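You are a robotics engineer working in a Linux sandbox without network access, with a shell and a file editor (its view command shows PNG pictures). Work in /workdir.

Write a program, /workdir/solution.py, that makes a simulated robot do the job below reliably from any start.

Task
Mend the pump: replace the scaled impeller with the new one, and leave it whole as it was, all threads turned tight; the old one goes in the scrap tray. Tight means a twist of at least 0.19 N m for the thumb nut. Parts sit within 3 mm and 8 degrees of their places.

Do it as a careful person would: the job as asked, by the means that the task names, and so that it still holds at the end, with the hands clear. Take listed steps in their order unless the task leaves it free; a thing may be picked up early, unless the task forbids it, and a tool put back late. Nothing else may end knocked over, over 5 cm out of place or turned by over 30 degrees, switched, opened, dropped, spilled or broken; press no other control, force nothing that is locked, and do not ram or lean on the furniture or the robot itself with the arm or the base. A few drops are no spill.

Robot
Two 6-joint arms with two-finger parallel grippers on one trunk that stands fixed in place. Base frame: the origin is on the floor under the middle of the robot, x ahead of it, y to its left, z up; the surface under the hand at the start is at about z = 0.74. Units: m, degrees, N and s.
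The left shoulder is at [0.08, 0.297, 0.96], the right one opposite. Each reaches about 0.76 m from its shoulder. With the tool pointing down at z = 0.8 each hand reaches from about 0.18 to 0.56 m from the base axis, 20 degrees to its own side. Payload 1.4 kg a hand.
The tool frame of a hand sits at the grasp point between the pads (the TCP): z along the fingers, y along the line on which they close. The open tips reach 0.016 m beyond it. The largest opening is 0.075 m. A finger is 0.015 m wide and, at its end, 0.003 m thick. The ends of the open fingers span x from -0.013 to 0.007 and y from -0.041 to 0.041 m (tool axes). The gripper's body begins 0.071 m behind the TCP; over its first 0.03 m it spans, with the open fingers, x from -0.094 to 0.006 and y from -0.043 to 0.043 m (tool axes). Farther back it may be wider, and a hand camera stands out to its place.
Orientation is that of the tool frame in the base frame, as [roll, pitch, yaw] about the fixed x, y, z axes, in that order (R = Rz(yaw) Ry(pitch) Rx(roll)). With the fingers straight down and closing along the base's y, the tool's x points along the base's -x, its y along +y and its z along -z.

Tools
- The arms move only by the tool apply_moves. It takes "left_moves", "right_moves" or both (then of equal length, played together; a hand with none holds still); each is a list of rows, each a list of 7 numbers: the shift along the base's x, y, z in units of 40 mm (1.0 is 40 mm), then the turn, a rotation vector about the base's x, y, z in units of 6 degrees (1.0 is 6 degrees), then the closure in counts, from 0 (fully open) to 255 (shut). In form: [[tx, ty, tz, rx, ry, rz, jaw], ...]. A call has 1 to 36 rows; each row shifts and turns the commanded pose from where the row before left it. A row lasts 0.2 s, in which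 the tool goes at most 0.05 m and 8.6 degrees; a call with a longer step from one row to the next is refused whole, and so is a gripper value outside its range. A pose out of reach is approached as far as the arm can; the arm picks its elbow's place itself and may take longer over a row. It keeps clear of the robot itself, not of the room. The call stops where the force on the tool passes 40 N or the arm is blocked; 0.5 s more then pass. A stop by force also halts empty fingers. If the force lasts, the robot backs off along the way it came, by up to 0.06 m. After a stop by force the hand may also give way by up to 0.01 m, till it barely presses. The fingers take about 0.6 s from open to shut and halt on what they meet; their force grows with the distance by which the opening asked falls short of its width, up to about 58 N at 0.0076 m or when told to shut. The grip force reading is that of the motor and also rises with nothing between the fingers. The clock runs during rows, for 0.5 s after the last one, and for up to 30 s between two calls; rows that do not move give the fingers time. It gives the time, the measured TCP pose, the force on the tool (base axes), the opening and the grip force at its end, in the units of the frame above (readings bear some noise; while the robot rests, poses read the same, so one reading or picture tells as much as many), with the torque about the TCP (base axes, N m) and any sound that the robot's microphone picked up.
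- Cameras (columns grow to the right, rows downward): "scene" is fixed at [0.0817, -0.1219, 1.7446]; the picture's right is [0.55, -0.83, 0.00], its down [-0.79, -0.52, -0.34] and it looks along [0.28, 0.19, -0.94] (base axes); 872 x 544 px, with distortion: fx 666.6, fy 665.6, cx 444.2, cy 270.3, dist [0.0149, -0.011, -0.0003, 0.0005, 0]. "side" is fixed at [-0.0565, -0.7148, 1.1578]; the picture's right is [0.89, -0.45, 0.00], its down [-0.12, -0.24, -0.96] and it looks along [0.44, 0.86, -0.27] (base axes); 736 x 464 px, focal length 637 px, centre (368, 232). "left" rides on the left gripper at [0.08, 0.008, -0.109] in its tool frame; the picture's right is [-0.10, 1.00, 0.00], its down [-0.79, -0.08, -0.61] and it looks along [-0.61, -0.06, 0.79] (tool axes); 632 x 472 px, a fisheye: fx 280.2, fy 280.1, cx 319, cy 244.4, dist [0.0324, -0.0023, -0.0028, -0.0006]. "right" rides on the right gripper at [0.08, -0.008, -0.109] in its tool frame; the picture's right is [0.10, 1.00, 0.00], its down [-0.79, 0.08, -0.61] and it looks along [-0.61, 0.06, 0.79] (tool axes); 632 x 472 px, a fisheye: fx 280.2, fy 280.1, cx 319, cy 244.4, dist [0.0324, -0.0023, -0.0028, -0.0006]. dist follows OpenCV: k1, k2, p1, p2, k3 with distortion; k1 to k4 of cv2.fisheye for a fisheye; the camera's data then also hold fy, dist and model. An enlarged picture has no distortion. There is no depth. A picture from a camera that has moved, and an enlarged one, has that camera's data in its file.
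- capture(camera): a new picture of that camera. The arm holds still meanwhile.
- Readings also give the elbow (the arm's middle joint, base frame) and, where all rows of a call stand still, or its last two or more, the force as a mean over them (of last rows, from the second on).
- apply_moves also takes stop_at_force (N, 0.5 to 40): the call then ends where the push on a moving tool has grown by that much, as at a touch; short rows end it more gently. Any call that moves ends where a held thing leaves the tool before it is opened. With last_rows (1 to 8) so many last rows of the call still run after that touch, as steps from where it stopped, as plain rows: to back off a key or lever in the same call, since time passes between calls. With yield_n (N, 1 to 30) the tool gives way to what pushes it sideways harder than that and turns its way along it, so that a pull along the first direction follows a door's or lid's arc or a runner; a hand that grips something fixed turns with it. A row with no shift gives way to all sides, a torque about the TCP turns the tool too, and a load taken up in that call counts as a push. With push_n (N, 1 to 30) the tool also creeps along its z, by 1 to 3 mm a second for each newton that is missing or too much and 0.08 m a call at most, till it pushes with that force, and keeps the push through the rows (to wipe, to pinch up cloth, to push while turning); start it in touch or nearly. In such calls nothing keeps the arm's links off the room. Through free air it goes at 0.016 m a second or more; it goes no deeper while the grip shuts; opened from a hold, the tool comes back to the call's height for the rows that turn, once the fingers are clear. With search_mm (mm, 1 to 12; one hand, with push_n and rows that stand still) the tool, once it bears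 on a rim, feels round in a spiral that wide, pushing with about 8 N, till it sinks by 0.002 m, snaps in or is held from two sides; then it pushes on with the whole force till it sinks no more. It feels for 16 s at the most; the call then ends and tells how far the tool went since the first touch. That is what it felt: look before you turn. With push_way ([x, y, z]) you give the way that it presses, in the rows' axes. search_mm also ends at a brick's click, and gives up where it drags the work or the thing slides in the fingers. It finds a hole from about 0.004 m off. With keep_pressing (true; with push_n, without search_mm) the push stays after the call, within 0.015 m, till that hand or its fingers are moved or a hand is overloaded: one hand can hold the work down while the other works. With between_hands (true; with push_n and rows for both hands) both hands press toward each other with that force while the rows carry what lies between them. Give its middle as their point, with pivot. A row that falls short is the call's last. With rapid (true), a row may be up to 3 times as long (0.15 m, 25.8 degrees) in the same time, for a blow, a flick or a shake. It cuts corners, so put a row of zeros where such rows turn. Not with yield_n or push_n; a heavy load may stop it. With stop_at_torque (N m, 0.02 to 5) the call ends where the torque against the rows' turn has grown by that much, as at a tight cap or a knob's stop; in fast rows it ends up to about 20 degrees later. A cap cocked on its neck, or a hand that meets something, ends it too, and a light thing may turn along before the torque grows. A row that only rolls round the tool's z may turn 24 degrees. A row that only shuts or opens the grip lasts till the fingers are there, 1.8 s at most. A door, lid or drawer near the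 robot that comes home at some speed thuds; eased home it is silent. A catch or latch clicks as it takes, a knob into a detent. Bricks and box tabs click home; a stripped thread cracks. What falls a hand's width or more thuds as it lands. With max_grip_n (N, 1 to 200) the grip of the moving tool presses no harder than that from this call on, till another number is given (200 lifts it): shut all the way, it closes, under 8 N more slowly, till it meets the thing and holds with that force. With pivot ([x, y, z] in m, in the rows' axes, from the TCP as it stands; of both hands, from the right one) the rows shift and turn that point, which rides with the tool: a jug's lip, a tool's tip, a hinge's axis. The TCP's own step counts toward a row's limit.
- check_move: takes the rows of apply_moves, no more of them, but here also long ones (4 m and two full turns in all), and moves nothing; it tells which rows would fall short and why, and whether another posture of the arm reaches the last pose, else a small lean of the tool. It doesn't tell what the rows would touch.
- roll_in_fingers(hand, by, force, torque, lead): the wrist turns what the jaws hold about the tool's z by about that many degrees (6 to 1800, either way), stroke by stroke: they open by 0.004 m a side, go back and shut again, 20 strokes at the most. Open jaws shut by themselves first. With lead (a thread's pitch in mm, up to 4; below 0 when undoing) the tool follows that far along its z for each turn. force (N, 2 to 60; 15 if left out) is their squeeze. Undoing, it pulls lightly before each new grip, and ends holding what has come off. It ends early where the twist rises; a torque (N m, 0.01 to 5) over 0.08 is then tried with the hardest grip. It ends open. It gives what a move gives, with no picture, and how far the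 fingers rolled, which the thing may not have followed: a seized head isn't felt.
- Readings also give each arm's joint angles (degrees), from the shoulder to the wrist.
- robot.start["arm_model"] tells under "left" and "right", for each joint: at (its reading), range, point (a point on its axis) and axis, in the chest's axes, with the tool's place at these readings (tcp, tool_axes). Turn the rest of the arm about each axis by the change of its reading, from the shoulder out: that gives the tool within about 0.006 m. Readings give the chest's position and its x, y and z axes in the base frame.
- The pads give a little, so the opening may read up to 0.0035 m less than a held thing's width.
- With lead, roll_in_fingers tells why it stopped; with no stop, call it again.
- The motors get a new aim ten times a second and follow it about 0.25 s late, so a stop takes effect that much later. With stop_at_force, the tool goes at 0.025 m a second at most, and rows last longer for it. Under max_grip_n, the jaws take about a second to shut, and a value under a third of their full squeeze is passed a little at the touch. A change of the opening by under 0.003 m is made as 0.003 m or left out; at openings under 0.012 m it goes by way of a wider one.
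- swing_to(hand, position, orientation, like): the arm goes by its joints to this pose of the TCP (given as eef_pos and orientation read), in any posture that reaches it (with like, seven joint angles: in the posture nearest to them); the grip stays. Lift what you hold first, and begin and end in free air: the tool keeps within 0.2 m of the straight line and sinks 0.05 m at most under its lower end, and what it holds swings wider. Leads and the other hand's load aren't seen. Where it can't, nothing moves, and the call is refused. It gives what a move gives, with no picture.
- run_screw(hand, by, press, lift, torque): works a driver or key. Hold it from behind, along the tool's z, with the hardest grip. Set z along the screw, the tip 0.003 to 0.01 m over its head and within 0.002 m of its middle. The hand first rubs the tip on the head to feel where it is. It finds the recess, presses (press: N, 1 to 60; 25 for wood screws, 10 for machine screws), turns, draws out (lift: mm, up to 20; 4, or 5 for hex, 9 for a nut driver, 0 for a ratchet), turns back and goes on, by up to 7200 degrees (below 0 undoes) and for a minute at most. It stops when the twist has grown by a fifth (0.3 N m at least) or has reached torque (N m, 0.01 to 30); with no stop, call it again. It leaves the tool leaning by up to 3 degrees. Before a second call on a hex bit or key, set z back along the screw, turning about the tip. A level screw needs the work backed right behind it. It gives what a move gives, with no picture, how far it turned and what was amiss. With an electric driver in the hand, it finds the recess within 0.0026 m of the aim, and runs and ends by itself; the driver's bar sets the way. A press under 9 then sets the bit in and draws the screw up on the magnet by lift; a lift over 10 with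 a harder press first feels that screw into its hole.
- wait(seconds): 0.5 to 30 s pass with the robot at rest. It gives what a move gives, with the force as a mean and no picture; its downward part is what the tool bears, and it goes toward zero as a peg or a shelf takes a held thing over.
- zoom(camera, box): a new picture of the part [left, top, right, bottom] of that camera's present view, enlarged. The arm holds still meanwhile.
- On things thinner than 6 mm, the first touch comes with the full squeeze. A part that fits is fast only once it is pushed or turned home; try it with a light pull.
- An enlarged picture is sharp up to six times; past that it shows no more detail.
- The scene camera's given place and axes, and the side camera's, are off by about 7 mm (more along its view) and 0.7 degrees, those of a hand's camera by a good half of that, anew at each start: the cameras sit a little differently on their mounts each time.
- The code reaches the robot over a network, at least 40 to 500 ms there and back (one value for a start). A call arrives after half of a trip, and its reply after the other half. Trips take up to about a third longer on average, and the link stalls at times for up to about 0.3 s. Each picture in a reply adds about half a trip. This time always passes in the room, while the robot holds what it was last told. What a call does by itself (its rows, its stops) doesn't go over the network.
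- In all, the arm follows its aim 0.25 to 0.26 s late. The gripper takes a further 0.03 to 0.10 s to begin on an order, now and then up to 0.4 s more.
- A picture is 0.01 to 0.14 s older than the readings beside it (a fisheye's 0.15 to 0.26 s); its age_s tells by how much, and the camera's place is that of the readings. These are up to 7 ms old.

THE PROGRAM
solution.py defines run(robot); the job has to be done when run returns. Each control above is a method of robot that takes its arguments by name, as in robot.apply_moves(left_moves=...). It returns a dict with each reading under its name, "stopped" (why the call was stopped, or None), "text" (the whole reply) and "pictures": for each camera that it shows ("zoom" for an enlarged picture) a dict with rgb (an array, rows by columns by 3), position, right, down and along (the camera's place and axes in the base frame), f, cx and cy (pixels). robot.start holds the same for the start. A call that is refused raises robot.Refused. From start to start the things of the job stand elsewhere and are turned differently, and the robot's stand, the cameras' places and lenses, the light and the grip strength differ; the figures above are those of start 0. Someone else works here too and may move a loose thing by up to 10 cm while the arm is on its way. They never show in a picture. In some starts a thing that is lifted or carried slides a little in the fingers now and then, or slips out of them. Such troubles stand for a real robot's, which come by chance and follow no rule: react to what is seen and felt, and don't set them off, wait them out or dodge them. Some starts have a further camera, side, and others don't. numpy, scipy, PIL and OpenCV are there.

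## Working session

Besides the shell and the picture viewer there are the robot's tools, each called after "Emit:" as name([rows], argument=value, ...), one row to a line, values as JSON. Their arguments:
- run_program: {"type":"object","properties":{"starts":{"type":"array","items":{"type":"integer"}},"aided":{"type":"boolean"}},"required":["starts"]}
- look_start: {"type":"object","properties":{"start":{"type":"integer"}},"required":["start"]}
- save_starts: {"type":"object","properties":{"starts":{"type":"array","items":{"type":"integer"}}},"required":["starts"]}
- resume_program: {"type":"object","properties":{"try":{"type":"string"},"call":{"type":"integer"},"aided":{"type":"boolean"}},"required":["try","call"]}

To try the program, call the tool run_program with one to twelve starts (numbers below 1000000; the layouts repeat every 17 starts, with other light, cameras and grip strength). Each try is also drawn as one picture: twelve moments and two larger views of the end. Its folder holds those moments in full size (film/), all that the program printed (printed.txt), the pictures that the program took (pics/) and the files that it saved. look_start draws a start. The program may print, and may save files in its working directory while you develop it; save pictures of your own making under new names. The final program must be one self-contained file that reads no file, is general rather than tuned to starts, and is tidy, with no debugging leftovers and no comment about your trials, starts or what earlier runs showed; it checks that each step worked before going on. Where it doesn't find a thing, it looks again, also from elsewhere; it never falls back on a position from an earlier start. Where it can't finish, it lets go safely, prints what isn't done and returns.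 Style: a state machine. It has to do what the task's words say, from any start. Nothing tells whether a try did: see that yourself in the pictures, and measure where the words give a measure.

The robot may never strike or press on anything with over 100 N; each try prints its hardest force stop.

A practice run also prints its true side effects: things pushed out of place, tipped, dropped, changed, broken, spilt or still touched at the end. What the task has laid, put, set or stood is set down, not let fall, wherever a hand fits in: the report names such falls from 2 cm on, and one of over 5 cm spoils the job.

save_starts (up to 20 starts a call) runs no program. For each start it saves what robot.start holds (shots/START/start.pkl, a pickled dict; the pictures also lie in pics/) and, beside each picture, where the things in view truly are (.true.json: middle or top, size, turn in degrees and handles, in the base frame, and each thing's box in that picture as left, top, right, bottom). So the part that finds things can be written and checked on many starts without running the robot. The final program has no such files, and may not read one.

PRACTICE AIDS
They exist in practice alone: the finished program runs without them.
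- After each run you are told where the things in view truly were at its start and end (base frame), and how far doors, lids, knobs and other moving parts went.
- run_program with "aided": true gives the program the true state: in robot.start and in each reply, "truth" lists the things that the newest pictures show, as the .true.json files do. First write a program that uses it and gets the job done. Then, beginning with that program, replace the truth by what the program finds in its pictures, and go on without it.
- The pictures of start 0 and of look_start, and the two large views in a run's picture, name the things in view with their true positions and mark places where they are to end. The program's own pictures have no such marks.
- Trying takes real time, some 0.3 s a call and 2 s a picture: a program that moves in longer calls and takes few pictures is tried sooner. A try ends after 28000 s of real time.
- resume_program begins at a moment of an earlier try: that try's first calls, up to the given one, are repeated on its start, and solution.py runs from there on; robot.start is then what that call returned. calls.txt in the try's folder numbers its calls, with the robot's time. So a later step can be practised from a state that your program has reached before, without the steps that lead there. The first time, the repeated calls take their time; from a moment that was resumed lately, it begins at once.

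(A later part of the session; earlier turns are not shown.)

```bash
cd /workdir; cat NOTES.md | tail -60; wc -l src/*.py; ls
```

```text
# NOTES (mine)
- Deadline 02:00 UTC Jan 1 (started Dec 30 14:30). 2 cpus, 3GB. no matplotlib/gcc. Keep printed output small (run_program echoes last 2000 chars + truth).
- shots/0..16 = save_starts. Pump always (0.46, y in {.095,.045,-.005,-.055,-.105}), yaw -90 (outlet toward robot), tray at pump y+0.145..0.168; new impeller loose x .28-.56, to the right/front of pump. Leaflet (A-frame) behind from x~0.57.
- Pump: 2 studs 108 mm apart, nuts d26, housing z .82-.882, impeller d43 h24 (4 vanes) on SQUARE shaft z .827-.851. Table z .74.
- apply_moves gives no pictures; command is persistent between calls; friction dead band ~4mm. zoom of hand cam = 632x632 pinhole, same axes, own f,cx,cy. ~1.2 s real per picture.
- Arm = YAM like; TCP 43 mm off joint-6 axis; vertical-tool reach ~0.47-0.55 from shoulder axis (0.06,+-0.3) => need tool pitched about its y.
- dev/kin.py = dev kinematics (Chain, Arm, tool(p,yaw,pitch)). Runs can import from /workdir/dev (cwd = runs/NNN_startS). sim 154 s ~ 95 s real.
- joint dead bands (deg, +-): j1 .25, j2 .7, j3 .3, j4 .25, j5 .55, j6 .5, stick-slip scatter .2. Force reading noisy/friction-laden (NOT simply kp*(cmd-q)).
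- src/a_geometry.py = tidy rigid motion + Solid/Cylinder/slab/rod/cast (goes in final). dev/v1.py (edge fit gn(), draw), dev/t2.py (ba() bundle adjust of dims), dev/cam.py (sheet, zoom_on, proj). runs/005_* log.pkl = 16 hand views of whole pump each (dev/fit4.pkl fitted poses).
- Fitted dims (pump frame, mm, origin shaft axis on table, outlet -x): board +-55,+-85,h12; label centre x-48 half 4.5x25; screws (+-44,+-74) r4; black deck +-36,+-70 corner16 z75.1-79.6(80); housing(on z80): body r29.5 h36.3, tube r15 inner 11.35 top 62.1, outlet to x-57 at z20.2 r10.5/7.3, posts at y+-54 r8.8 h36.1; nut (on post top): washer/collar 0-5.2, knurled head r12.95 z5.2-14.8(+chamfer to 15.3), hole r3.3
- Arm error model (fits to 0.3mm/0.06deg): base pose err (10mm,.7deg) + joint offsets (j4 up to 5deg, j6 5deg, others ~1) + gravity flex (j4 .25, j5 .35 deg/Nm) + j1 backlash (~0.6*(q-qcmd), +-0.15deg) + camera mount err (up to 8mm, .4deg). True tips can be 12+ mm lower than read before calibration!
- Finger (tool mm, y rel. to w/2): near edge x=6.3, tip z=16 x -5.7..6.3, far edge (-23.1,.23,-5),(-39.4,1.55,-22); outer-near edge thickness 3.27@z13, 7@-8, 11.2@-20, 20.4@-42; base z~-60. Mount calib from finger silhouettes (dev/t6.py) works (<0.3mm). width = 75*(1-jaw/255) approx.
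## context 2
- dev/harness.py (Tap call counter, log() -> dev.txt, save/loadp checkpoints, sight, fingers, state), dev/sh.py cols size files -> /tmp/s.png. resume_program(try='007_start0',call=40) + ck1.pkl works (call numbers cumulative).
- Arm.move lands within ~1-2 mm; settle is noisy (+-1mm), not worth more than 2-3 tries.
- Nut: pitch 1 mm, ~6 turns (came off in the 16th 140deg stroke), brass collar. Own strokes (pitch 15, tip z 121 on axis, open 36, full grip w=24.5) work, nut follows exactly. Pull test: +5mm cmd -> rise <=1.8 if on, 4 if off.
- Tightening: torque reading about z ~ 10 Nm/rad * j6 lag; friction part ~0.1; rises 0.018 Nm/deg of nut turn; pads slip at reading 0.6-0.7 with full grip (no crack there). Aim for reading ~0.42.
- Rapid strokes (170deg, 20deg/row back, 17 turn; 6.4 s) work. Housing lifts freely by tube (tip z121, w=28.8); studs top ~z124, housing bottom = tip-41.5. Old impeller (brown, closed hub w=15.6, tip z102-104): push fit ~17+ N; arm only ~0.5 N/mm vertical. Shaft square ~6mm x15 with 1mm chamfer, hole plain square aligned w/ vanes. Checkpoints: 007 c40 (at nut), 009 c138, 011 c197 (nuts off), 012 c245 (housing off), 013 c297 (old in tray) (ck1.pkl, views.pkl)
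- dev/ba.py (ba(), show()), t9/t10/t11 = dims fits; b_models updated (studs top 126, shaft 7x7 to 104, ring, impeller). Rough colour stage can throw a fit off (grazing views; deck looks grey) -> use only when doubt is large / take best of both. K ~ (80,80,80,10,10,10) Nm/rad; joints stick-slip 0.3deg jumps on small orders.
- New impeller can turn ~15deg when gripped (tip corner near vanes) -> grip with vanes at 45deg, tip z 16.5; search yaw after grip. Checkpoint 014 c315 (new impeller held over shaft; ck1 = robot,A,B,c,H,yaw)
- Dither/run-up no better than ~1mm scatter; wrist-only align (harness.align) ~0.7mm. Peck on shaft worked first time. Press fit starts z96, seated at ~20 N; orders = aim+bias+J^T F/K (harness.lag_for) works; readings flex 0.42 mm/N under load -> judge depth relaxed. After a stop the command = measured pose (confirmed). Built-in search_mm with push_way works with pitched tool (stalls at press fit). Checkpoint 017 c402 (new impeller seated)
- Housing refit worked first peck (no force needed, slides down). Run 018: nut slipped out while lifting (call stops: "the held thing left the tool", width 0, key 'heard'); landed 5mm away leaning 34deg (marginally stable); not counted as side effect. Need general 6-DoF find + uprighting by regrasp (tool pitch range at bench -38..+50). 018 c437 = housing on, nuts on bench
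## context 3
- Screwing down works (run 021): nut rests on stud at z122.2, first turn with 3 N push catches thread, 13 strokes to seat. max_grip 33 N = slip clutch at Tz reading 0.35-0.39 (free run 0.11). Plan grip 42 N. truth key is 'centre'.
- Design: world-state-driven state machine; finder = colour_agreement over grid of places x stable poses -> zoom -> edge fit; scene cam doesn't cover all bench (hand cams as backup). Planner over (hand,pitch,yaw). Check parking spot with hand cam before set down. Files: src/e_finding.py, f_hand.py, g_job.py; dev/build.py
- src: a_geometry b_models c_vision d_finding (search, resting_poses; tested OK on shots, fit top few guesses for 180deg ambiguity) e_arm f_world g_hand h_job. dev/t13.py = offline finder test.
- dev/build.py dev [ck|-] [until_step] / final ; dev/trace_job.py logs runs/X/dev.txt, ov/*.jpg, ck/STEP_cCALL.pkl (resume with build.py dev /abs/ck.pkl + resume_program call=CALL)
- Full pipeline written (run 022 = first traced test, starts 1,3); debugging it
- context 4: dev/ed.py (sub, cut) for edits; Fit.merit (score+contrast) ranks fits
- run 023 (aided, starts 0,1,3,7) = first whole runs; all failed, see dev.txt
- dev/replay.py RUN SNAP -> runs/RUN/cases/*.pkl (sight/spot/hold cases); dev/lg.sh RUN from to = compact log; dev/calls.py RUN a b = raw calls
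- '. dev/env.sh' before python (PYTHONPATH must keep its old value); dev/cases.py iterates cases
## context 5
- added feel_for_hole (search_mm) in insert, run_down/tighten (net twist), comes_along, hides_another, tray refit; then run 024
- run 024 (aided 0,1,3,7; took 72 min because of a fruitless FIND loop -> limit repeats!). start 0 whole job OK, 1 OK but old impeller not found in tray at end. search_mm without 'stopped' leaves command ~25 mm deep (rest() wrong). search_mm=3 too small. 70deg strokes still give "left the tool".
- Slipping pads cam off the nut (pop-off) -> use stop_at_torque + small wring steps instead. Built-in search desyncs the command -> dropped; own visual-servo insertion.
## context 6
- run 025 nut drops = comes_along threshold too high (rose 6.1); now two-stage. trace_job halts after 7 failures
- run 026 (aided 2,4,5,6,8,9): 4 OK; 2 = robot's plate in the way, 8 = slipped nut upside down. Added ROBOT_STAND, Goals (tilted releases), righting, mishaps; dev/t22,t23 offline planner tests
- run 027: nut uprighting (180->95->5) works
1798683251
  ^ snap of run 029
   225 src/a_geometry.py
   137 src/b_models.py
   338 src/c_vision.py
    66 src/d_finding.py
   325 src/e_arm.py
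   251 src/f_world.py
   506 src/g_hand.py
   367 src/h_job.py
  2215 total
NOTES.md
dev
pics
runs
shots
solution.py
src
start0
```

```bash
cd /workdir; cat src/g_hand.py
```

```text
# ---------------------------------------------------------------- cameras and hands

BENCH_POINTS = grid((0.39, 0, BENCH_HEIGHT), (0.17, 0.4), 0.012)
PUMP_TOP = 142 * MM
HOVER = 45 * MM
RUNNING_GRIP, FULL_GRIP = 40, 200                       # N
SNUG, TIGHT, WELL_TIGHT = 0.1, 0.22, 0.29               # N m beyond the wrist's friction


class Camera:
    """A camera of the robot. Its frame is given in the pump's frame."""

    def __init__(self, robot, name):
        self.robot, self.name = robot, name
        self.picture = robot.start["pictures"][name]
        self.frame = camera_pose(self.picture)
        self.bench = View(self.picture, self.frame).bench_colour(BENCH_POINTS)

    def view(self, picture):
        return View(picture, self.frame, self.bench)

    def overview(self):
        return self.view(self.robot.capture(camera=self.name)["pictures"][self.name])

    def look(self, centre, radius):
        box = View(self.picture, self.frame).box_round(centre, radius)
        return self.view(self.robot.zoom(camera=self.name, box=box)["pictures"]["zoom"])

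    def body(self):
        return []


class HandCamera(Camera):
    def __init__(self, hand):
        self.hand = hand
        super().__init__(hand.robot, hand.name)
        self.stated_mount = self.mount

    @property
    def frame(self):
        return self.hand.tool @ self.mount

    @frame.setter
    def frame(self, frame):
        self.mount = inverse(self.hand.chain.forward(self.hand.motors)[0]) @ frame

    def view(self, picture):
        """The arm may have crept on since its last reading; the picture's data tell where to."""
        hand = self.hand
        motors = solve(hand.chain.forward, camera_pose(picture) @ inverse(self.stated_mount), hand.motors)
        if motors is not None:
            hand.motors = motors
            hand.put_link(hand.link)
        return super().view(picture)

    def body(self):
        hand = self.hand
        return gripper(hand.tool, hand.width) + ([(hand.part.solids, hand.carried)] if hand.part else [])

    def find_mount(self):
        """Learns from the outline of the fingers, open and nearly shut, how the camera sits on the hand."""
        views, widths = [], []
        for width in (WIDEST, 22 * MM):
            self.hand.set_jaw(width)
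            view = self.look(apply(self.hand.tool, (-0.008, 0, -0.002)), 50 * MM)
            views.append(View(view.picture, self.mount, self.bench))
            widths.append(self.hand.width)
        fit = locate_fingers(views, widths)
        if fit.score > 0.6:
            self.mount = inverse(fit.frame) @ self.mount
        return fit.score > 0.6


class Hand(Arm):
    """An arm with its gripper and camera, and what they can do with a part."""

    def __init__(self, robot, name, world):
        super().__init__(robot, name)
        self.world, self.side = world, 1 if name == "left" else -1
        self.camera = HandCamera(self)
        self.part = self.hold = self.grip = None
        self.parked = self.calibrated = False
        self.drift, self.idle_twists = np.zeros(3), [0.1]
        self.attempt, self.mishaps = None, []

    @property
    def carried(self):
        return self.tool @ self.hold

    # ------------------------------------------------------------ getting about

    def station(self, x, y, z, yaw, pitch):
        """A tool pose that is given in the base frame for the left hand, and mirrored for the right."""
        tip = np.array([x, self.side * y, BENCH_HEIGHT + z])
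        return self.calibration.base @ hand_pose(tip, self.side * yaw * DEG, pitch * DEG)

    def raised(self, tool, hanging=0.0):
        """The pose, high enough to pass over the pump with a part that hangs so far below the fingertips."""
        bench = apply(self.calibration.base, Z * BENCH_HEIGHT)[2]
        return shifted(tool, Z * max(0, bench + PUMP_TOP + 20 * MM + hanging - tip_of(tool)[2]))

    def ascent(self, here, top):
        """A path straight up. Where the arm's reach demands it, the hand turns to an easier pose on the way."""
        tip = tip_of(top)
        easy = difference(hand_pose(tip, self.bearing(tip), 40 * DEG), top)[3:]
        for share in (0, 0.25, 0.5, 0.75, 1):
            end = nudged(top @ pose(TIP), np.r_[0, 0, 0, share * easy]) @ pose(-TIP)
            if share == 1 or self.reach(end, self.aim) is not None:
                return self.route(between(here, end, 35 * MM))

    def go(self, tool, width=None):
        """Goes up, across and down to a pose."""
        here, hanging = self.tool, 5 * MM
        if self.part:
            hanging = max(tip_of(end)[2] - self.part.shape.bottom(end @ self.hold) for end in (here, tool))
        path = self.ascent(here, self.raised(here, hanging))
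        over = self.raised(tool, hanging)
        arrival = self.reach(over)
        if arrival is None:
            raise Trouble("a pose is out of reach")
        path += self.crossing(path[-1], arrival)
        if norm(over[:3, 3] - tool[:3, 3]) > MM:
            path += self.route(between(over, tool, 30 * MM), arrival)
        self.jaw, self.parked = self.jaw if width is None else jaw_for(width), False
        self.follow(path)

    def park(self):
        if not self.parked:
            self.go(self.station(0.25, 0.5, 0.24, 45, 10))
            self.parked = True

    def awkwardness(self, tools):
        """A quick lower bound of strain, for one pose or an array of them."""
        tips = tip_of(tools)
        grounded = (tools[..., 2, :3] @ BODY_CORNERS.T).min(axis=-1) + tools[..., 2, 3] < 12 * MM
        return np.where(grounded, np.inf, ((pitch_of(tools) - 15 * DEG) / (20 * DEG)) ** 2
                        + (wrap(facing(tools) - self.bearing(tips)) / (70 * DEG)) ** 2
                        + (np.maximum(0, norm((tips - self.shoulder)[..., :2]) - 0.44) / 0.07) ** 2)

    def strain(self, tool, part, grip, frame):
        """How hard it is to bring the fingers to a pose at a part in that frame; infinite where it cannot be done."""
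        fingers, body = apply(tool, finger_points(grip.opening)), apply(tool, BODY_POINTS)
        nearly_shut = apply(tool, finger_points(grip.width + 3 * MM))
        passage = np.vstack([nearly_shut] + [fingers + Z * rise * MM for rise in (0, 8, 16, 28)])
        if fingers[:, 2].min() < -6 * MM or gaps([(part.solids, frame)], passage).min() < 0.6 * MM:
            return np.inf
        angles = self.reach(tool)
        over = None if angles is None else self.reach(self.raised(tool, tip_of(tool)[2] - part.shape.bottom(frame)), angles)
        if over is None:
            return np.inf
        bodies, rises = self.world.bodies([part]), Z * np.array([0, 25, 50])[:, None, None] * MM
        clear = min(gaps(bodies, (fingers + rises).reshape(-1, 3)).min(),
                    gaps(bodies, (body + rises).reshape(-1, 3)).min() - 8 * MM)
        if clear < MM:
            return np.inf
        points = np.vstack([fingers, body])
        clutter = (self.world.bench.look_up(self.world.bench.height, points) - points[:, 2]).max()
        eye = apply(tool, self.camera.mount[:3, 3]) + Z * HOVER
        sights = apply(frame, part.shape.corners[::7]) - eye
        hidden = np.mean(cast(bodies, eye, unit(sights))[0] < norm(sights) - 30 * MM)
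        mishaps = sum(norm(difference(tool, other) / np.repeat([15 * MM, 25 * DEG], 3)) < 1 for other in self.mishaps)
        return (self.awkwardness(tool) + 3 * mishaps + 12 * hidden + max(0, clutter) / (4 * MM)
                + (max(0, 45 * DEG - min(angles[2], over[2])) / (12 * DEG)) ** 2
                + (max(0, 8 * MM - clear) / (3 * MM)) ** 2 + (min(0, fingers[:, 2].min()) / MM) ** 2)

    def righting(self, part, grip, frame):
        """What it will cost to take a part that lies so from the side, as is needed for turning it upright."""
        toward = np.arctan2(frame[1, 2], frame[0, 2])
        tools = [grip.tool(frame, toward, -35 * DEG), grip.tool(frame, toward + np.pi, 42 * DEG)]
        return min(25, *(self.strain(tool, part, grip, frame) for tool in tools)) / 2

    def ranked(self, part, hold, goals):
        """The likeliest of the goals for a part that is held so: lower bound of the cost, penalty and frame."""
        frames, penalties = map(np.concatenate, zip(*(some.held_so(part.shape, hold) for some in goals)))
        bounds = penalties + self.awkwardness(frames @ inverse(hold))
        return [(bounds[k], penalties[k], frames[k].copy()) for k in np.argsort(bounds)[:200]]

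    def best_goal(self, part, grip, hold, goals, limit=np.inf):
        """The cheapest goal under limit for a part that is held so, and its cost."""
        best = None
        for bound, penalty, goal in self.ranked(part, hold, goals):
            if bound >= limit - (best is not None):
                break
            cost = penalty + self.strain(goal @ inverse(hold), part, grip, goal)
            if cost < limit and lean(goal) > 65 * DEG:
                cost += self.righting(part, grip, goal)
            if cost < limit:
                best, limit = goal, cost
        return best, limit

    # ------------------------------------------------------------ seeing

    def try_sight(self):
        """Learns from a picture of the pump where the hand truly is."""
        solids, riders = self.world.landmark()
        doubt, play = self.calibration.doubt(self.angles)
        view = self.camera.look(Z * 80 * MM, 85 * MM + np.sqrt(np.trace(doubt[:3, :3])))
        for widening in (3, 15):
            fit = locate(view, solids, np.eye(4), widening * doubt, self.camera.body(), self.tool[:3, 3], riders)
            if fit.score > 0.65 and fit.points > 120:
                tool = inverse(fit.frame) @ self.tool
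                miss = difference(tool, self.calibration.model(self.angles, self.slack)[0])
                self.put_link(self.link + PLAY * play @ np.linalg.solve(doubt, miss))
                self.calibration.learn(self.angles, self.slack, tool, fit.information)
                return True
        return False

    def sight(self):
        if not (self.try_sight() or self.try_sight()):
            raise Trouble(f"the {self.name} camera does not make out the pump")

    def calibrate(self):
        """Finds the camera's seat on the hand, and sights the pump from several sides."""
        for x, y, yaw in ((0.30, 0.14, -70), (0.30, 0.22, -50), (0.33, 0.05, -90)):
            self.go(self.station(x, y, 0.17, yaw, 10))
            if self.camera.find_mount():
                break
        bearing, sightings = self.bearing(np.zeros(3)), 0
        for distance, yaw, height in ((70, -20, 200), (50, 40, 190), (40, -50, 180), (90, 0, 220), (60, 20, 230)):
            way = turn(Z * (bearing + self.side * yaw * DEG / 2)) @ X
            tool = hand_pose((Z * height - way * distance) * MM, bearing + self.side * yaw * DEG, 20 * DEG)
            if sightings < 3 and self.reach(tool) is not None:
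                self.go(tool, 60 * MM)
                sightings += self.try_sight()
        if sightings < 2:
            raise Trouble(f"the {self.name} camera does not make out the pump")
        self.calibrated = True

    def spot(self, part):
        """Looks for a part where it is thought to be, and then all round there."""
        view = self.camera.look(part.middle, part.shape.radius + 18 * MM)
        others = self.world.bodies([part]) + self.camera.body()
        if part.mounted:
            spread = np.r_[1 * MM, 1 * MM, 2 * MM, 1 * DEG, 1 * DEG, 2 * DEG]
            guesses = [part.frame] + heights_on_seat(part)
        else:
            tilt = 0.7 * DEG if lean(part.frame) < 3 * DEG else 5 * DEG
            spread, guesses = np.r_[4 * MM, 4 * MM, 2 * MM, tilt, tilt, 5 * DEG], [part.frame]
        fit = Fit(None)
        for guess in guesses:
            if fit.score < SURE:
                fit = max(fit, refine(view, part, guess, spread, others), key=MERIT)
        if fit.score < SURE and not (part.mounted and fit.score > FITS) and part.shape.grips:
            fit = max(fit, identify(view, part, part.middle, 16 * MM, self.world, self.camera.body(), 5), key=MERIT)
        if fit.score < part.shape.fits:
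            part.frame = None
            raise Trouble(f"the {part.name} is not where it was")
        part.frame = part.last_seen = fit.frame

    def check_hold(self):
        """Measures how the part sits in the fingers."""
        part = self.part
        view = self.camera.look(apply(self.carried, Z * part.shape.height / 2), part.shape.radius + 18 * MM)
        fingers, spread = gripper(self.tool, self.width), np.repeat([1.5 * MM, 2 * DEG], 3)
        fit = refine(view, part, self.carried, spread, fingers)
        if fit.score < SURE:
            fit = max(fit, refine(view, part, self.carried, 5 * spread, fingers), key=MERIT)
        if fit.score < 0.6:
            raise Trouble(f"the {part.name} cannot be made out in the fingers")
        self.hold = inverse(self.tool) @ fit.frame

    def is_bare(self, goal):
        """Whether the bench under a goal looks free. What is in the way goes into the bench's map."""
        radius = self.part.shape.radius + 10 * MM
        centre = apply(goal, self.part.shape.balance) * (1, 1, 0)
        view = self.camera.look(centre, radius + 10 * MM)
        points = grid(centre, radius, 3 * MM)
        points = points[norm(points - centre) < radius]
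        bodies = self.camera.body() + self.world.bodies()
        hidden = [np.isfinite(cast(bodies, view.eye, unit(points + shift - view.eye))[0])
                  for shift in np.c_[around(4) * 6 * MM, np.zeros(4)]]
        pixels = view.project(points)
        taken = (~np.any(hidden, axis=0) & view.contains(pixels)
                 & (sample(view.share("white") + view.share("brass") + view.share("red"), pixels) > 0.6))
        if taken.sum() >= 8:
            self.world.bench.block(points[taken])
        return taken.sum() < 8

    # ------------------------------------------------------------ handling

    def holds(self, grip):
        return abs(self.width + 1.2 * MM - grip.width) < 3.5 * MM

    def take_hold(self, part, grip):
        """Notes that the shut fingers have the part, which they have centred between them."""
        self.hold = inverse(self.tool) @ part.frame
        self.hold[1, 3] -= apply(self.hold, Z * grip.height)[1]
        self.part, self.grip, part.holder = part, grip, self

    def let_go(self):
        """Opens the fingers, notes where the part is left, and gives that part."""
        part = self.part
        part.frame = part.last_seen = self.carried
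        self.part = part.holder = None
        self.set_jaw(self.grip.opening)
        return part

    def look_back(self, part):
        """Rises from a part and checks how it was left."""
        self.follow(self.ascent(self.tool, shifted(self.tool, Z * HOVER)))
        if part.mounted:
            self.sight()
        self.spot(part)

    def pick(self, part, grip, tool):
        """Closes the fingers on a part. Gives False if it lies otherwise than was planned for."""
        axis, self.attempt = part.frame[:3, 2], tool
        self.go(shifted(tool, Z * HOVER), grip.opening)
        if part.mounted:
            self.sight()
        self.spot(part)
        changes = [difference(option, tool) for option in grip.tools(part.frame, part.floor)]
        change = min(changes, key=lambda change: norm(change[3:]), default=np.ones(6))
        if norm(change[:3]) > 8 * MM or max(norm(change[3:]), norm(part.frame[:3, 2] - axis)) > 12 * DEG:
            return False
        tool = nudged(tool, change)
        self.move(shifted(tool, Z * 12 * MM))
        for _ in range(3):
            self.move(tool)
            miss = tip_of(tool) - tip_of(self.tool)
            if norm(miss) < 2 * MM:
                break
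        self.set_jaw(0, max_grip_n=FULL_GRIP)
        if not self.holds(grip):
            part.frame = None
            raise Trouble(f"the fingers did not close on the {part.name}")
        self.take_hold(part, grip)
        return True

    def carry(self, frame, free=True, step=25 * MM):
        self.move(frame @ inverse(self.hold), free, step)

    def set_down(self, goal):
        """Lowers the part until it stops following the arm, and lets go."""
        self.carry(shifted(goal, Z * 8 * MM))
        for depth in (3 * MM, 6 * MM, 9 * MM):
            self.carry(shifted(goal, -Z * depth), free=False, step=5 * MM)
            if self.carried[2, 3] > goal[2, 3] - depth + 2 * MM:
                break
        self.look_back(self.let_go())

    def comes_along(self):
        """Tells by a light pull whether the part in the fingers is free."""
        start = self.tool
        for pull, rise in ((12 * MM, 3 * MM), (22 * MM, 9 * MM)):
            self.move(shifted(start, Z * pull), free=False, step=6 * MM)
            if self.tool[2, 3] < start[2, 3] + rise:
                return False
        return True

    def pull_off(self):
        """Draws the part off its shaft with a straight and growing pull."""
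        start = tip_of(self.tool)[2]
        for force in range(10, 38, 3):
            self.send([self.aim + self.bias + self.lead_for(force, 0.9)] * 2)
            if tip_of(self.tool)[2] > start + 27 * MM:
                self.aim = self.angles.copy()
                return
        self.send([self.aim + self.bias])
        raise Trouble("the impeller does not come off its shaft")

    def press(self, goal, force):
        """Pushes the part straight down toward its goal, and eases off again."""
        self.aim = self.route([goal @ inverse(self.hold)])[0]
        shares = [0.2, 0.4, 0.6, 0.7, 0.8, 0.9, 1, 1, 1, 0.7, 0.4, 0.1, 0]
        self.send([self.aim + self.bias + self.lead_for(-force * share, 0.4) for share in shares])
        self.way = np.zeros(6)

    def insert(self, goal):
        """Brings the part onto its stud or shaft."""
        part = self.part
        mouth = shifted(goal, Z * (part.entry - goal[2, 3]))
        for _ in range(4):
            self.carry(shifted(mouth, Z * 18 * MM))
            self.carry(shifted(mouth, Z * 8 * MM))
            self.sight()
            self.check_hold()
            miss = difference(self.carried, mouth)
            if norm(miss[:2]) < 6 * MM and miss[2] < 16 * MM and lean(self.carried) < 3 * DEG and self.steer_down(mouth):
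                return
        raise Trouble(f"the {part.name} does not go on")

    def steer_down(self, mouth):
        """Lowers the part by sight. If it lands on the end of the stud or shaft, it is slid on to the hole."""
        part = self.part
        lever = STUD_Y * MM if part is self.world.housing else 5 * MM * bool(part.shape.period)
        leads = iter((0.8, 0.4, 0.4))
        for _ in range(9):
            lowering = self.align(self.hold[:3, 3], mouth[:3, 3], facing(mouth @ inverse(self.hold)), lever)
            height = self.carried[2, 3] - part.entry
            step = lowering * (1 - 2 * MM / height) if height > 4 * MM else max(lowering, 0) + next(leads, 0) * DEG
            self.send([self.ordered + np.eye(6)[1] * step])
            self.aim = self.angles.copy()
            self.sight()
            if part.is_on(self.carried):
                return True
        return False

    # ------------------------------------------------------------ thumb nuts

    def sweep(self, nut, pitch):
        """The widest range of yaws through which the hand can turn a nut."""
        grip, bearing = nut.shape.grips[0], self.bearing(nut.seat[:3, 3])
        ends = []
        for way in (-1, 1):
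            angles, end = None, bearing
            for yaw in bearing + way * np.arange(0, 86, 8.5) * DEG:
                angles = self.reach(grip.tool(nut.frame, yaw, pitch), angles)
                if angles is None or angles[2] < 22 * DEG or self.chain.room(angles) < 6 * DEG:
                    break
                end = yaw
            ends.append(end)
        return ends

    def on_nut(self, nut, yaw, pitch, rise=0.0):
        """The tool's pose for turning a nut."""
        return nut.shape.grips[0].tool(pose(np.r_[nut.seat[:2, 3], nut.frame[2, 3] + rise]), yaw, pitch)

    def arc(self, nut, pitch, end, step, rise=0.0):
        """Orders that swing the hand about a nut's stud to the yaw end."""
        start = facing(self.tool)
        count = int(abs(end - start) / step) + 1
        return self.orders_for(self.route([
            shifted(self.on_nut(nut, start + share * (end - start), pitch, rise * share), self.drift)
            for share in np.arange(1, count + 1) / count]))

    def swing(self, nut, pitch, yaw):
        """Opens the fingers and swings them round a nut. What they miss it by is allowed for from then on."""
        self.jaw, start = jaw_for(nut.shape.grips[0].opening), facing(self.tool)
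        self.send([self.ordered] + self.arc(nut, pitch, yaw, 20 * DEG), rapid=True)
        if abs(yaw - start) > 15 * DEG:
            self.idle_twists.append(abs(self.twist))
        target = self.on_nut(nut, yaw, pitch)
        miss = tip_of(target) - tip_of(self.tool)
        self.drift = np.clip(self.drift + 0.6 * miss, -6 * MM, 6 * MM)
        if norm(miss) > 3 * MM:
            self.move(shifted(target, self.drift), free=False)

    def grip_nut(self, nut, orders, **options):
        """Shuts the fingers on a nut and turns it along the orders."""
        self.jaw, start = jaw_for(0), facing(self.tool)
        self.send([self.ordered] + orders, **options)
        if not self.holds(nut.shape.grips[0]):
            nut.frame = None
            raise Trouble("the fingers did not keep hold of the thumb nut")
        height = nut.frame[2, 3] + (facing(self.tool) - start) / (2 * np.pi) * THREAD_PITCH
        nut.frame = shifted(nut.frame, Z * (np.clip(height, nut.seat[2, 3], NUT_ON_THREAD) - nut.frame[2, 3]))

    def stroke(self, nut, pitch, first, last, push=0.0, **options):
        """Swings to the yaw first, grips the nut and turns it to the yaw last."""
        self.swing(nut, pitch, first)
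        orders = self.arc(nut, pitch, last, 17 * DEG, (last - first) / (2 * np.pi) * THREAD_PITCH)
        self.grip_nut(nut, [order + self.lead_for(-push) for order in orders], rapid=True, **options)

    def approach_nut(self, nut, pitch, yaw):
        self.go(self.on_nut(nut, yaw, pitch, 25 * MM), nut.shape.grips[0].opening)
        self.sight()
        self.spot(nut)
        if not nut.mounted:
            raise Trouble("the thumb nut is not on its stud")
        self.move(self.on_nut(nut, yaw, pitch))
        self.drift = np.zeros(3)

    def unscrew(self, nut, pitch, low, high):
        """Turns a nut up its thread until a light pull takes it along."""
        self.approach_nut(nut, pitch, (low + high) / 2)
        for count in range(1, int(12 * 2 * np.pi / (high - low))):
            self.stroke(nut, pitch, low, high, max_grip_n=FULL_GRIP)
            if nut.frame[2, 3] > NUT_ON_THREAD - 1.5 * MM:
                self.take_hold(nut, nut.shape.grips[0])
                if self.comes_along():
                    return
                self.part = nut.holder = None
            if count % 5 == 0:
                self.spot(nut)
        raise Trouble("the thumb nut does not come off")

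    @property
    def net_twist(self):
        return self.twist - np.median(self.idle_twists)

    def wring(self, nut, pitch, yaw):
        """Turns a nut on in small steps for as long as it resists. Tells whether it has got tight."""
        self.swing(nut, pitch, yaw + 20 * DEG)
        for count in range(1, 11):
            self.grip_nut(nut, self.arc(nut, pitch, yaw + (20 - 5 * count) * DEG, 8 * DEG), max_grip_n=FULL_GRIP)
            if self.net_twist > WELL_TIGHT or (count >= 3 and self.net_twist < SNUG / 2):
                break
        return self.net_twist > TIGHT

    def screw_down(self, nut, pitch, low, high):
        """Turns a nut down its thread until it is tight."""
        middle = (low + high) / 2
        self.approach_nut(nut, pitch, middle)
        resists = nut.seated
        for count in range(1, int(12 * 2 * np.pi / (high - low))):
            if resists and self.wring(nut, pitch, middle):
                self.swing(nut, pitch, facing(self.tool))
                return self.look_back(nut)
            push = 3 * (nut.frame[2, 3] > NUT_ON_THREAD - 1.2 * MM)
            self.stroke(nut, pitch, high, low, push, max_grip_n=RUNNING_GRIP, stop_at_torque=SNUG)
            resists = self.reply["stopped"] or self.net_twist > SNUG
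            if count % 5 == 0:
                self.spot(nut)
        raise Trouble("the thumb nut does not get tight")
```

```bash
cd /workdir; cat src/h_job.py
```

```text
# ---------------------------------------------------------------- the job

YAWS = np.arange(24) * 15 * DEG


class State(Enum):
    FIND_PUMP = auto()
    FIND_PARTS = auto()
    CALIBRATE = auto()
    UNSCREW_NUT = auto()
    LIFT_HOUSING = auto()
    SCRAP_OLD = auto()
    FIT_NEW = auto()
    FIT_HOUSING = auto()
    START_NUT = auto()
    TIGHTEN_NUT = auto()
    INSPECT = auto()
    RECOVER = auto()
    DONE = auto()


class Job:
    """The state machine. Which state comes next follows from where the parts are."""

    RELAY = 7.0     # the cost of putting a part down on the way, to take it anew
    PATIENCE = 70   # how many steps may be spent in all
    TRIES = {State.FIND_PUMP: 3, State.FIND_PARTS: 3}   # how often a state may fail, if not ten times

    def __init__(self, robot):
        self.robot, self.world = robot, World()
        self.scene = Camera(robot, "scene")
        self.hands = [Hand(robot, name, self.world) for name in ("left", "right")]
        self.active = None
        self.pump_found = self.retried = self.inspected = False
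        self.tight = []
        self.state, self.steps, self.failures = State.FIND_PUMP, 0, Counter()
        self.handlers = {
            State.FIND_PUMP: self.find_pump, State.FIND_PARTS: self.find_parts, State.CALIBRATE: self.calibrate,
            State.UNSCREW_NUT: self.unscrew_nut, State.LIFT_HOUSING: self.lift_housing,
            State.SCRAP_OLD: self.scrap_old, State.FIT_NEW: self.fit_new, State.FIT_HOUSING: self.fit_housing,
            State.START_NUT: self.start_nut, State.TIGHTEN_NUT: self.tighten_nut,
            State.INSPECT: self.inspect, State.RECOVER: self.recover}

    def run(self):
        while self.state is not State.DONE and self.steps < self.PATIENCE:
            self.step()
        self.finish()

    def step(self):
        self.steps += 1
        try:
            self.handlers[self.state]()
            self.state = self.next_state()
        except (Trouble, self.robot.Refused) as trouble:
            print(f"{self.state.name}: {trouble}")
            self.failures[self.state] += 1
            self.state = State.RECOVER if self.failures[self.state] < self.TRIES.get(self.state, 10) else State.DONE

    def next_state(self):
        world = self.world
        if not self.pump_found:
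            return State.FIND_PUMP
        if any(part.frame is None for part in world.parts):
            return State.FIND_PARTS
        if not all(hand.calibrated for hand in self.hands):
            return State.CALIBRATE
        if not (world.new.seated and world.scrapped):
            if not world.new.seated and any(nut.mounted or nut.holder for nut in world.nuts):
                return State.UNSCREW_NUT
            if not world.new.seated and (world.housing.mounted or world.housing.holder):
                return State.LIFT_HOUSING
            return State.FIT_NEW if world.scrapped or world.new.holder else State.SCRAP_OLD
        if not world.housing.seated:
            return State.FIT_HOUSING
        if self.loose_nuts() and not any(nut.holder for nut in world.nuts):
            return State.TIGHTEN_NUT
        if not all(nut.mounted for nut in world.nuts):
            return State.START_NUT
        return State.DONE if self.inspected else State.INSPECT

    def loose_nuts(self):
        return [nut for nut in self.world.nuts if nut.mounted and nut not in self.tight]

    # ------------------------------------------------------------ looking round

    def use(self, hand):
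        """Makes a hand the one that works, with the other out of its way."""
        for other in self.hands:
            if other is not hand:
                other.park()
        self.active = hand
        if self.pump_found and not hand.calibrated and not hand.part:
            hand.calibrate()
        return hand

    def calibrate(self):
        for hand in self.hands:
            self.use(hand)

    def cameras(self):
        """The scene camera with both arms out of its view, and then the hands' cameras from several places."""
        for hand in self.hands:
            hand.park()
        yield self.scene
        for place in ((0.27, 0.12, 0.2, -25, 5), (0.30, 0.28, 0.2, 10, 15), (0.40, 0.18, 0.2, -80, 10)):
            for hand in self.hands:
                if not hand.part:
                    self.use(hand).go(hand.station(*place), WIDEST)
                    yield hand.camera

    def find_pump(self):
        places = grid((0.42, 0, BENCH_HEIGHT), (0.2, 0.35), 12 * MM)
        spread = np.r_[8 * MM, 8 * MM, 6 * MM, 0.7 * DEG, 0.7 * DEG, 8 * DEG]
        for camera in self.cameras():
            guesses = search(camera.overview(), WHOLE_PUMP, turns_of(np.eye(4), 2 * np.pi, 20 * DEG),
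                             places, 12 * MM, camera.body())[:4]
            if not guesses:
                continue
            view = camera.look(guesses[0][:3, 3] + Z * 70 * MM, 130 * MM)
            fit = max((locate(view, WHOLE_PUMP, guess, spread, camera.body()) for guess in guesses), key=MERIT)
            if fit.score > FITS:
                base = inverse(upright(np.r_[fit.frame[:2, 3], BENCH_HEIGHT], heading(fit.frame)))
                self.scene.frame = (inverse(fit.frame) if camera is self.scene else base) @ self.scene.frame
                self.world.base = self.hands[0].calibration.base = self.hands[1].calibration.base = base
                self.pump_found = True
                return
        raise Trouble("the pump is not to be seen")

    def find_parts(self):
        """Looks for every part whose place is not known, and maps the bench."""
        world = self.world
        for camera in self.cameras():
            view = camera.overview()
            for part in world.parts:
                if part.frame is None:
                    self.find(part, camera, view)
            if camera is self.scene:
                world.bench = BenchMap(view, world.bodies())
            if all(part.frame is not None for part in world.parts):
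                return
        raise Trouble("a part is not to be seen")

    def find(self, part, camera, view):
        world, shape = self.world, part.shape
        step = max(4 * MM, shape.radius / 6)
        places = world.surface(grid((-0.06, 0, 0), (0.26, 0.45), step), part)
        others = world.bodies([part]) + camera.body()
        places = places[~world.hides_another(part, places + shape.balance, view.eye)]
        guesses = search(view, part.solids, shape.turns(np.eye(4), 2 * step), places, step, others, count=4)
        guesses = apart(guesses, 20 * MM)[:4] + ([] if part.last_seen is None else [part.last_seen])
        best = Fit(None)
        for guess in guesses:
            if best.score < SURE:
                centre, radius = guess[:3, 3], 10 * MM + shape.radius / 2
                close = camera.look(centre + Z * shape.height / 2, shape.radius + 2 * radius)
                best = max(best, identify(close, part, centre, radius, world, camera.body()), key=MERIT)
        if best.score > shape.fits:
            part.frame = part.last_seen = best.frame

    # ------------------------------------------------------------ moving parts

    def goals_on_bench(self, part, penalty=0.0):
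        spots = self.world.spots(part)
        return Goals([upright(spot, yaw) for spot in spots for yaw in YAWS],
                     np.repeat(penalty + 0.3 * np.arange(len(spots)), len(YAWS)), loose=True)

    def goals_in_tray(self):
        return Goals([self.world.tray.frame @ upright(Z * TRAY_FLOOR * MM, yaw) for yaw in YAWS], loose=True)

    @staticmethod
    def goals_on_seat(part):
        return Goals([part.seat @ upright((0, 0, 0), yaw)
                      for yaw in np.arange(0, 2 * np.pi - 0.01, part.shape.period or 15 * DEG)])

    def plan_grip(self, part, goals):
        """The hand, the grip and the tool's pose that serve best for one of a part's goals."""
        options = []
        for grip in part.shape.grips[:1 if part.mounted else None]:
            for tool in grip.tools(part.frame, part.floor):
                for hand in self.hands:
                    extra, hold = grip.penalty + 0.5 * (hand is not self.active), inverse(tool) @ part.frame
                    if hand.awkwardness(tool) < 30:
                        onward = hand.ranked(part, hold, goals)[0][0]
                        options.append((extra + hand.awkwardness(tool) + onward, extra, onward, hand, grip, tool))
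        best, limit, tried = None, 120.0, 0
        for bound, extra, onward, hand, grip, tool in sorted(options, key=lambda option: option[0]):
            if bound >= limit - 1 or (best and tried > 30):
                break
            cost = extra + hand.strain(tool, part, grip, part.frame)
            if cost + onward < limit - 1:
                goal, rest = hand.best_goal(part, grip, inverse(tool) @ part.frame, goals, limit - cost)
                tried += 1
                if goal is not None:
                    best, limit = (hand, grip, tool), cost + rest
        if best is None:
            part.frame = None
            raise Trouble(f"there is no way to take the {part.name}")
        return best

    def take(self, part, *goals):
        """Picks a part up, unless it is held already, and gives the hand."""
        for _ in range(5):
            if part.holder:
                return part.holder
            hand, grip, tool = self.plan_grip(part, goals)
            self.use(hand).pick(part, grip, tool)
        raise Trouble(f"the {part.name} does not stay where it is seen")

    def bring(self, part, *goals):
        """Carries a part to just above the best of its goals. Gives the hand and that goal."""
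        hand = self.take(part, *goals)
        if part.shape.grips is IMPELLER_GRIPS and part.is_on(hand.carried):
            hand.pull_off()
        goal = hand.best_goal(part, hand.grip, hand.hold, goals)[0]
        if goal is None:
            raise Trouble(f"there is no place to which to bring the {part.name}")
        height = part.entry + 20 * MM if self.on_seat(part, goal) else goal[2, 3] + HOVER
        hand.attempt = goal @ inverse(hand.hold)
        hand.go(shifted(hand.attempt, Z * (height - goal[2, 3])))
        hand.check_hold()
        return hand, goal

    @staticmethod
    def on_seat(part, goal):
        return norm(goal[:3, 3] - part.seat[:3, 3]) < MM

    @staticmethod
    def set_aside(hand, goal):
        if hand.is_bare(goal):
            hand.set_down(goal)

    def fit(self, part, force):
        """Puts a part on its stud or shaft and pushes it down, unless it must first be put down on the way."""
        if part.mounted:
            goal = part.seat @ upright((0, 0, 0), heading(part.frame) - part.yaw_miss(part.frame))
            hand = self.take(part, Goals(goal))
        else:
            hand, goal = self.bring(part, self.goals_on_seat(part), self.relay(part))
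            if not self.on_seat(part, goal):
                self.set_aside(hand, goal)
                return
            hand.sight()
            hand.insert(goal)
        if part in self.world.nuts:
            goal = shifted(goal, Z * (NUT_ON_THREAD - goal[2, 3]))
        if part is self.world.housing:
            hand.carry(goal, free=False, step=4 * MM)
        hand.press(goal, force)
        hand.look_back(hand.let_go())

    def relay(self, part):
        return self.goals_on_bench(part, self.RELAY + 0.1 * self.steps)

    def plan_strokes(self, nut):
        """The hand, its pitch and the range of yaws that serve best for turning a nut."""
        options = []
        for hand in self.hands:
            for pitch in np.array([15, 20, 25, 30]) * DEG:
                low, high = hand.sweep(nut, pitch)
                if high - low > 60 * DEG:
                    cost = hand.strain(hand.on_nut(nut, (low + high) / 2, pitch), nut, nut.shape.grips[0], nut.frame)
                    cost += (np.pi - high + low) / (25 * DEG) + 0.5 * (hand is not self.active)
                    options.append((cost, hand, pitch, low, high))
        if not options:
            raise Trouble("a thumb nut is out of reach")
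        return min(options, key=lambda option: option[0])[1:]

    # ------------------------------------------------------------ the states

    def unscrew_nut(self):
        nut = max(self.world.nuts, key=lambda nut: (bool(nut.holder), nut.mounted))
        if nut.mounted:
            hand, *strokes = self.plan_strokes(nut)
            self.use(hand).unscrew(nut, *strokes)
        self.set_aside(*self.bring(nut, self.goals_on_bench(nut)))

    def lift_housing(self):
        housing = self.world.housing
        goals = self.goals_on_bench(housing)
        hand = self.take(housing, goals)
        if housing.is_on(hand.carried) and not hand.comes_along():
            for nut in self.world.nuts:
                nut.frame = None
            raise Trouble("the housing is still held down")
        self.set_aside(*self.bring(housing, goals))

    def scrap_old(self):
        old, tray = self.world.old, self.world.tray
        hand, goal = self.bring(old, self.goals_in_tray(), self.relay(old))
        if norm((goal - tray.frame)[:2, 3]) > 20 * MM:
            self.set_aside(hand, goal)
            return
        before = tray.frame
        hand.spot(tray)
        if norm((tray.frame - before)[:2, 3]) < 15 * MM:
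            hand.set_down(shifted(goal, (tray.frame - before)[:3, 3]))

    def fit_new(self):
        self.fit(self.world.new, 33)

    def fit_housing(self):
        self.fit(self.world.housing, 18)

    def start_nut(self):
        nut = max(self.world.nuts, key=lambda nut: (bool(nut.holder), not nut.mounted))
        self.tight = [other for other in self.tight if other is not nut]
        self.fit(nut, 5)

    def tighten_nut(self):
        """A nut that is tight short of its seat comes off again. The first nut is tried anew after the second."""
        nut = self.loose_nuts()[0]
        hand, *strokes = self.plan_strokes(nut)
        self.use(hand).screw_down(nut, *strokes)
        if nut.frame[2, 3] > nut.seat[2, 3] + 3 * MM:
            hand.unscrew(nut, *strokes)
            return
        self.tight.append(nut)
        if len(self.tight) == 2 and not self.retried:
            self.tight, self.retried = [nut], True

    def inspect(self):
        """Has the tray and the old impeller found anew, now that the hands are done."""
        self.world.old.frame = self.world.tray.frame = None
        self.inspected = True

    def recover(self):
        """Sorts out what the hand has after a trouble."""
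        hand = self.active
        if hand is None or hand.parked:
            return
        if hand.attempt is not None:
            hand.mishaps.append(hand.attempt)
        part, hand.attempt = hand.part, None
        if part and not hand.holds(hand.grip):
            part.last_seen, part.frame = hand.carried, None
            hand.part = part.holder = None
        if not hand.part:
            hand.set_jaw(max(hand.width + 12 * MM, 35 * MM), max_grip_n=FULL_GRIP)
        elif part.is_on(hand.carried):
            hand.look_back(hand.let_go())

    def finish(self):
        """Puts down what is still held, takes the hands away and tells what is not done."""
        for hand in self.hands:
            for _ in range(4):
                try:
                    self.active = hand
                    self.recover()
                    if hand.part:
                        self.set_aside(*self.bring(hand.part, self.goals_on_bench(hand.part)))
                    if not hand.part:
                        hand.park()
                        break
                except (Trouble, self.robot.Refused) as trouble:
                    print(f"Clearing up: {trouble}")
        world = self.world
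        for done, what in ((world.scrapped, "the scaled impeller is not in the scrap tray"),
                           (world.new.seated, "the new impeller is not on its shaft"),
                           (world.housing.seated, "the housing is not in its place"),
                           (len(self.tight) == 2, "the thumb nuts are not both tight")):
            if not done:
                print(f"Not done: {what}.")


def run(robot):
    Job(robot).run()
```

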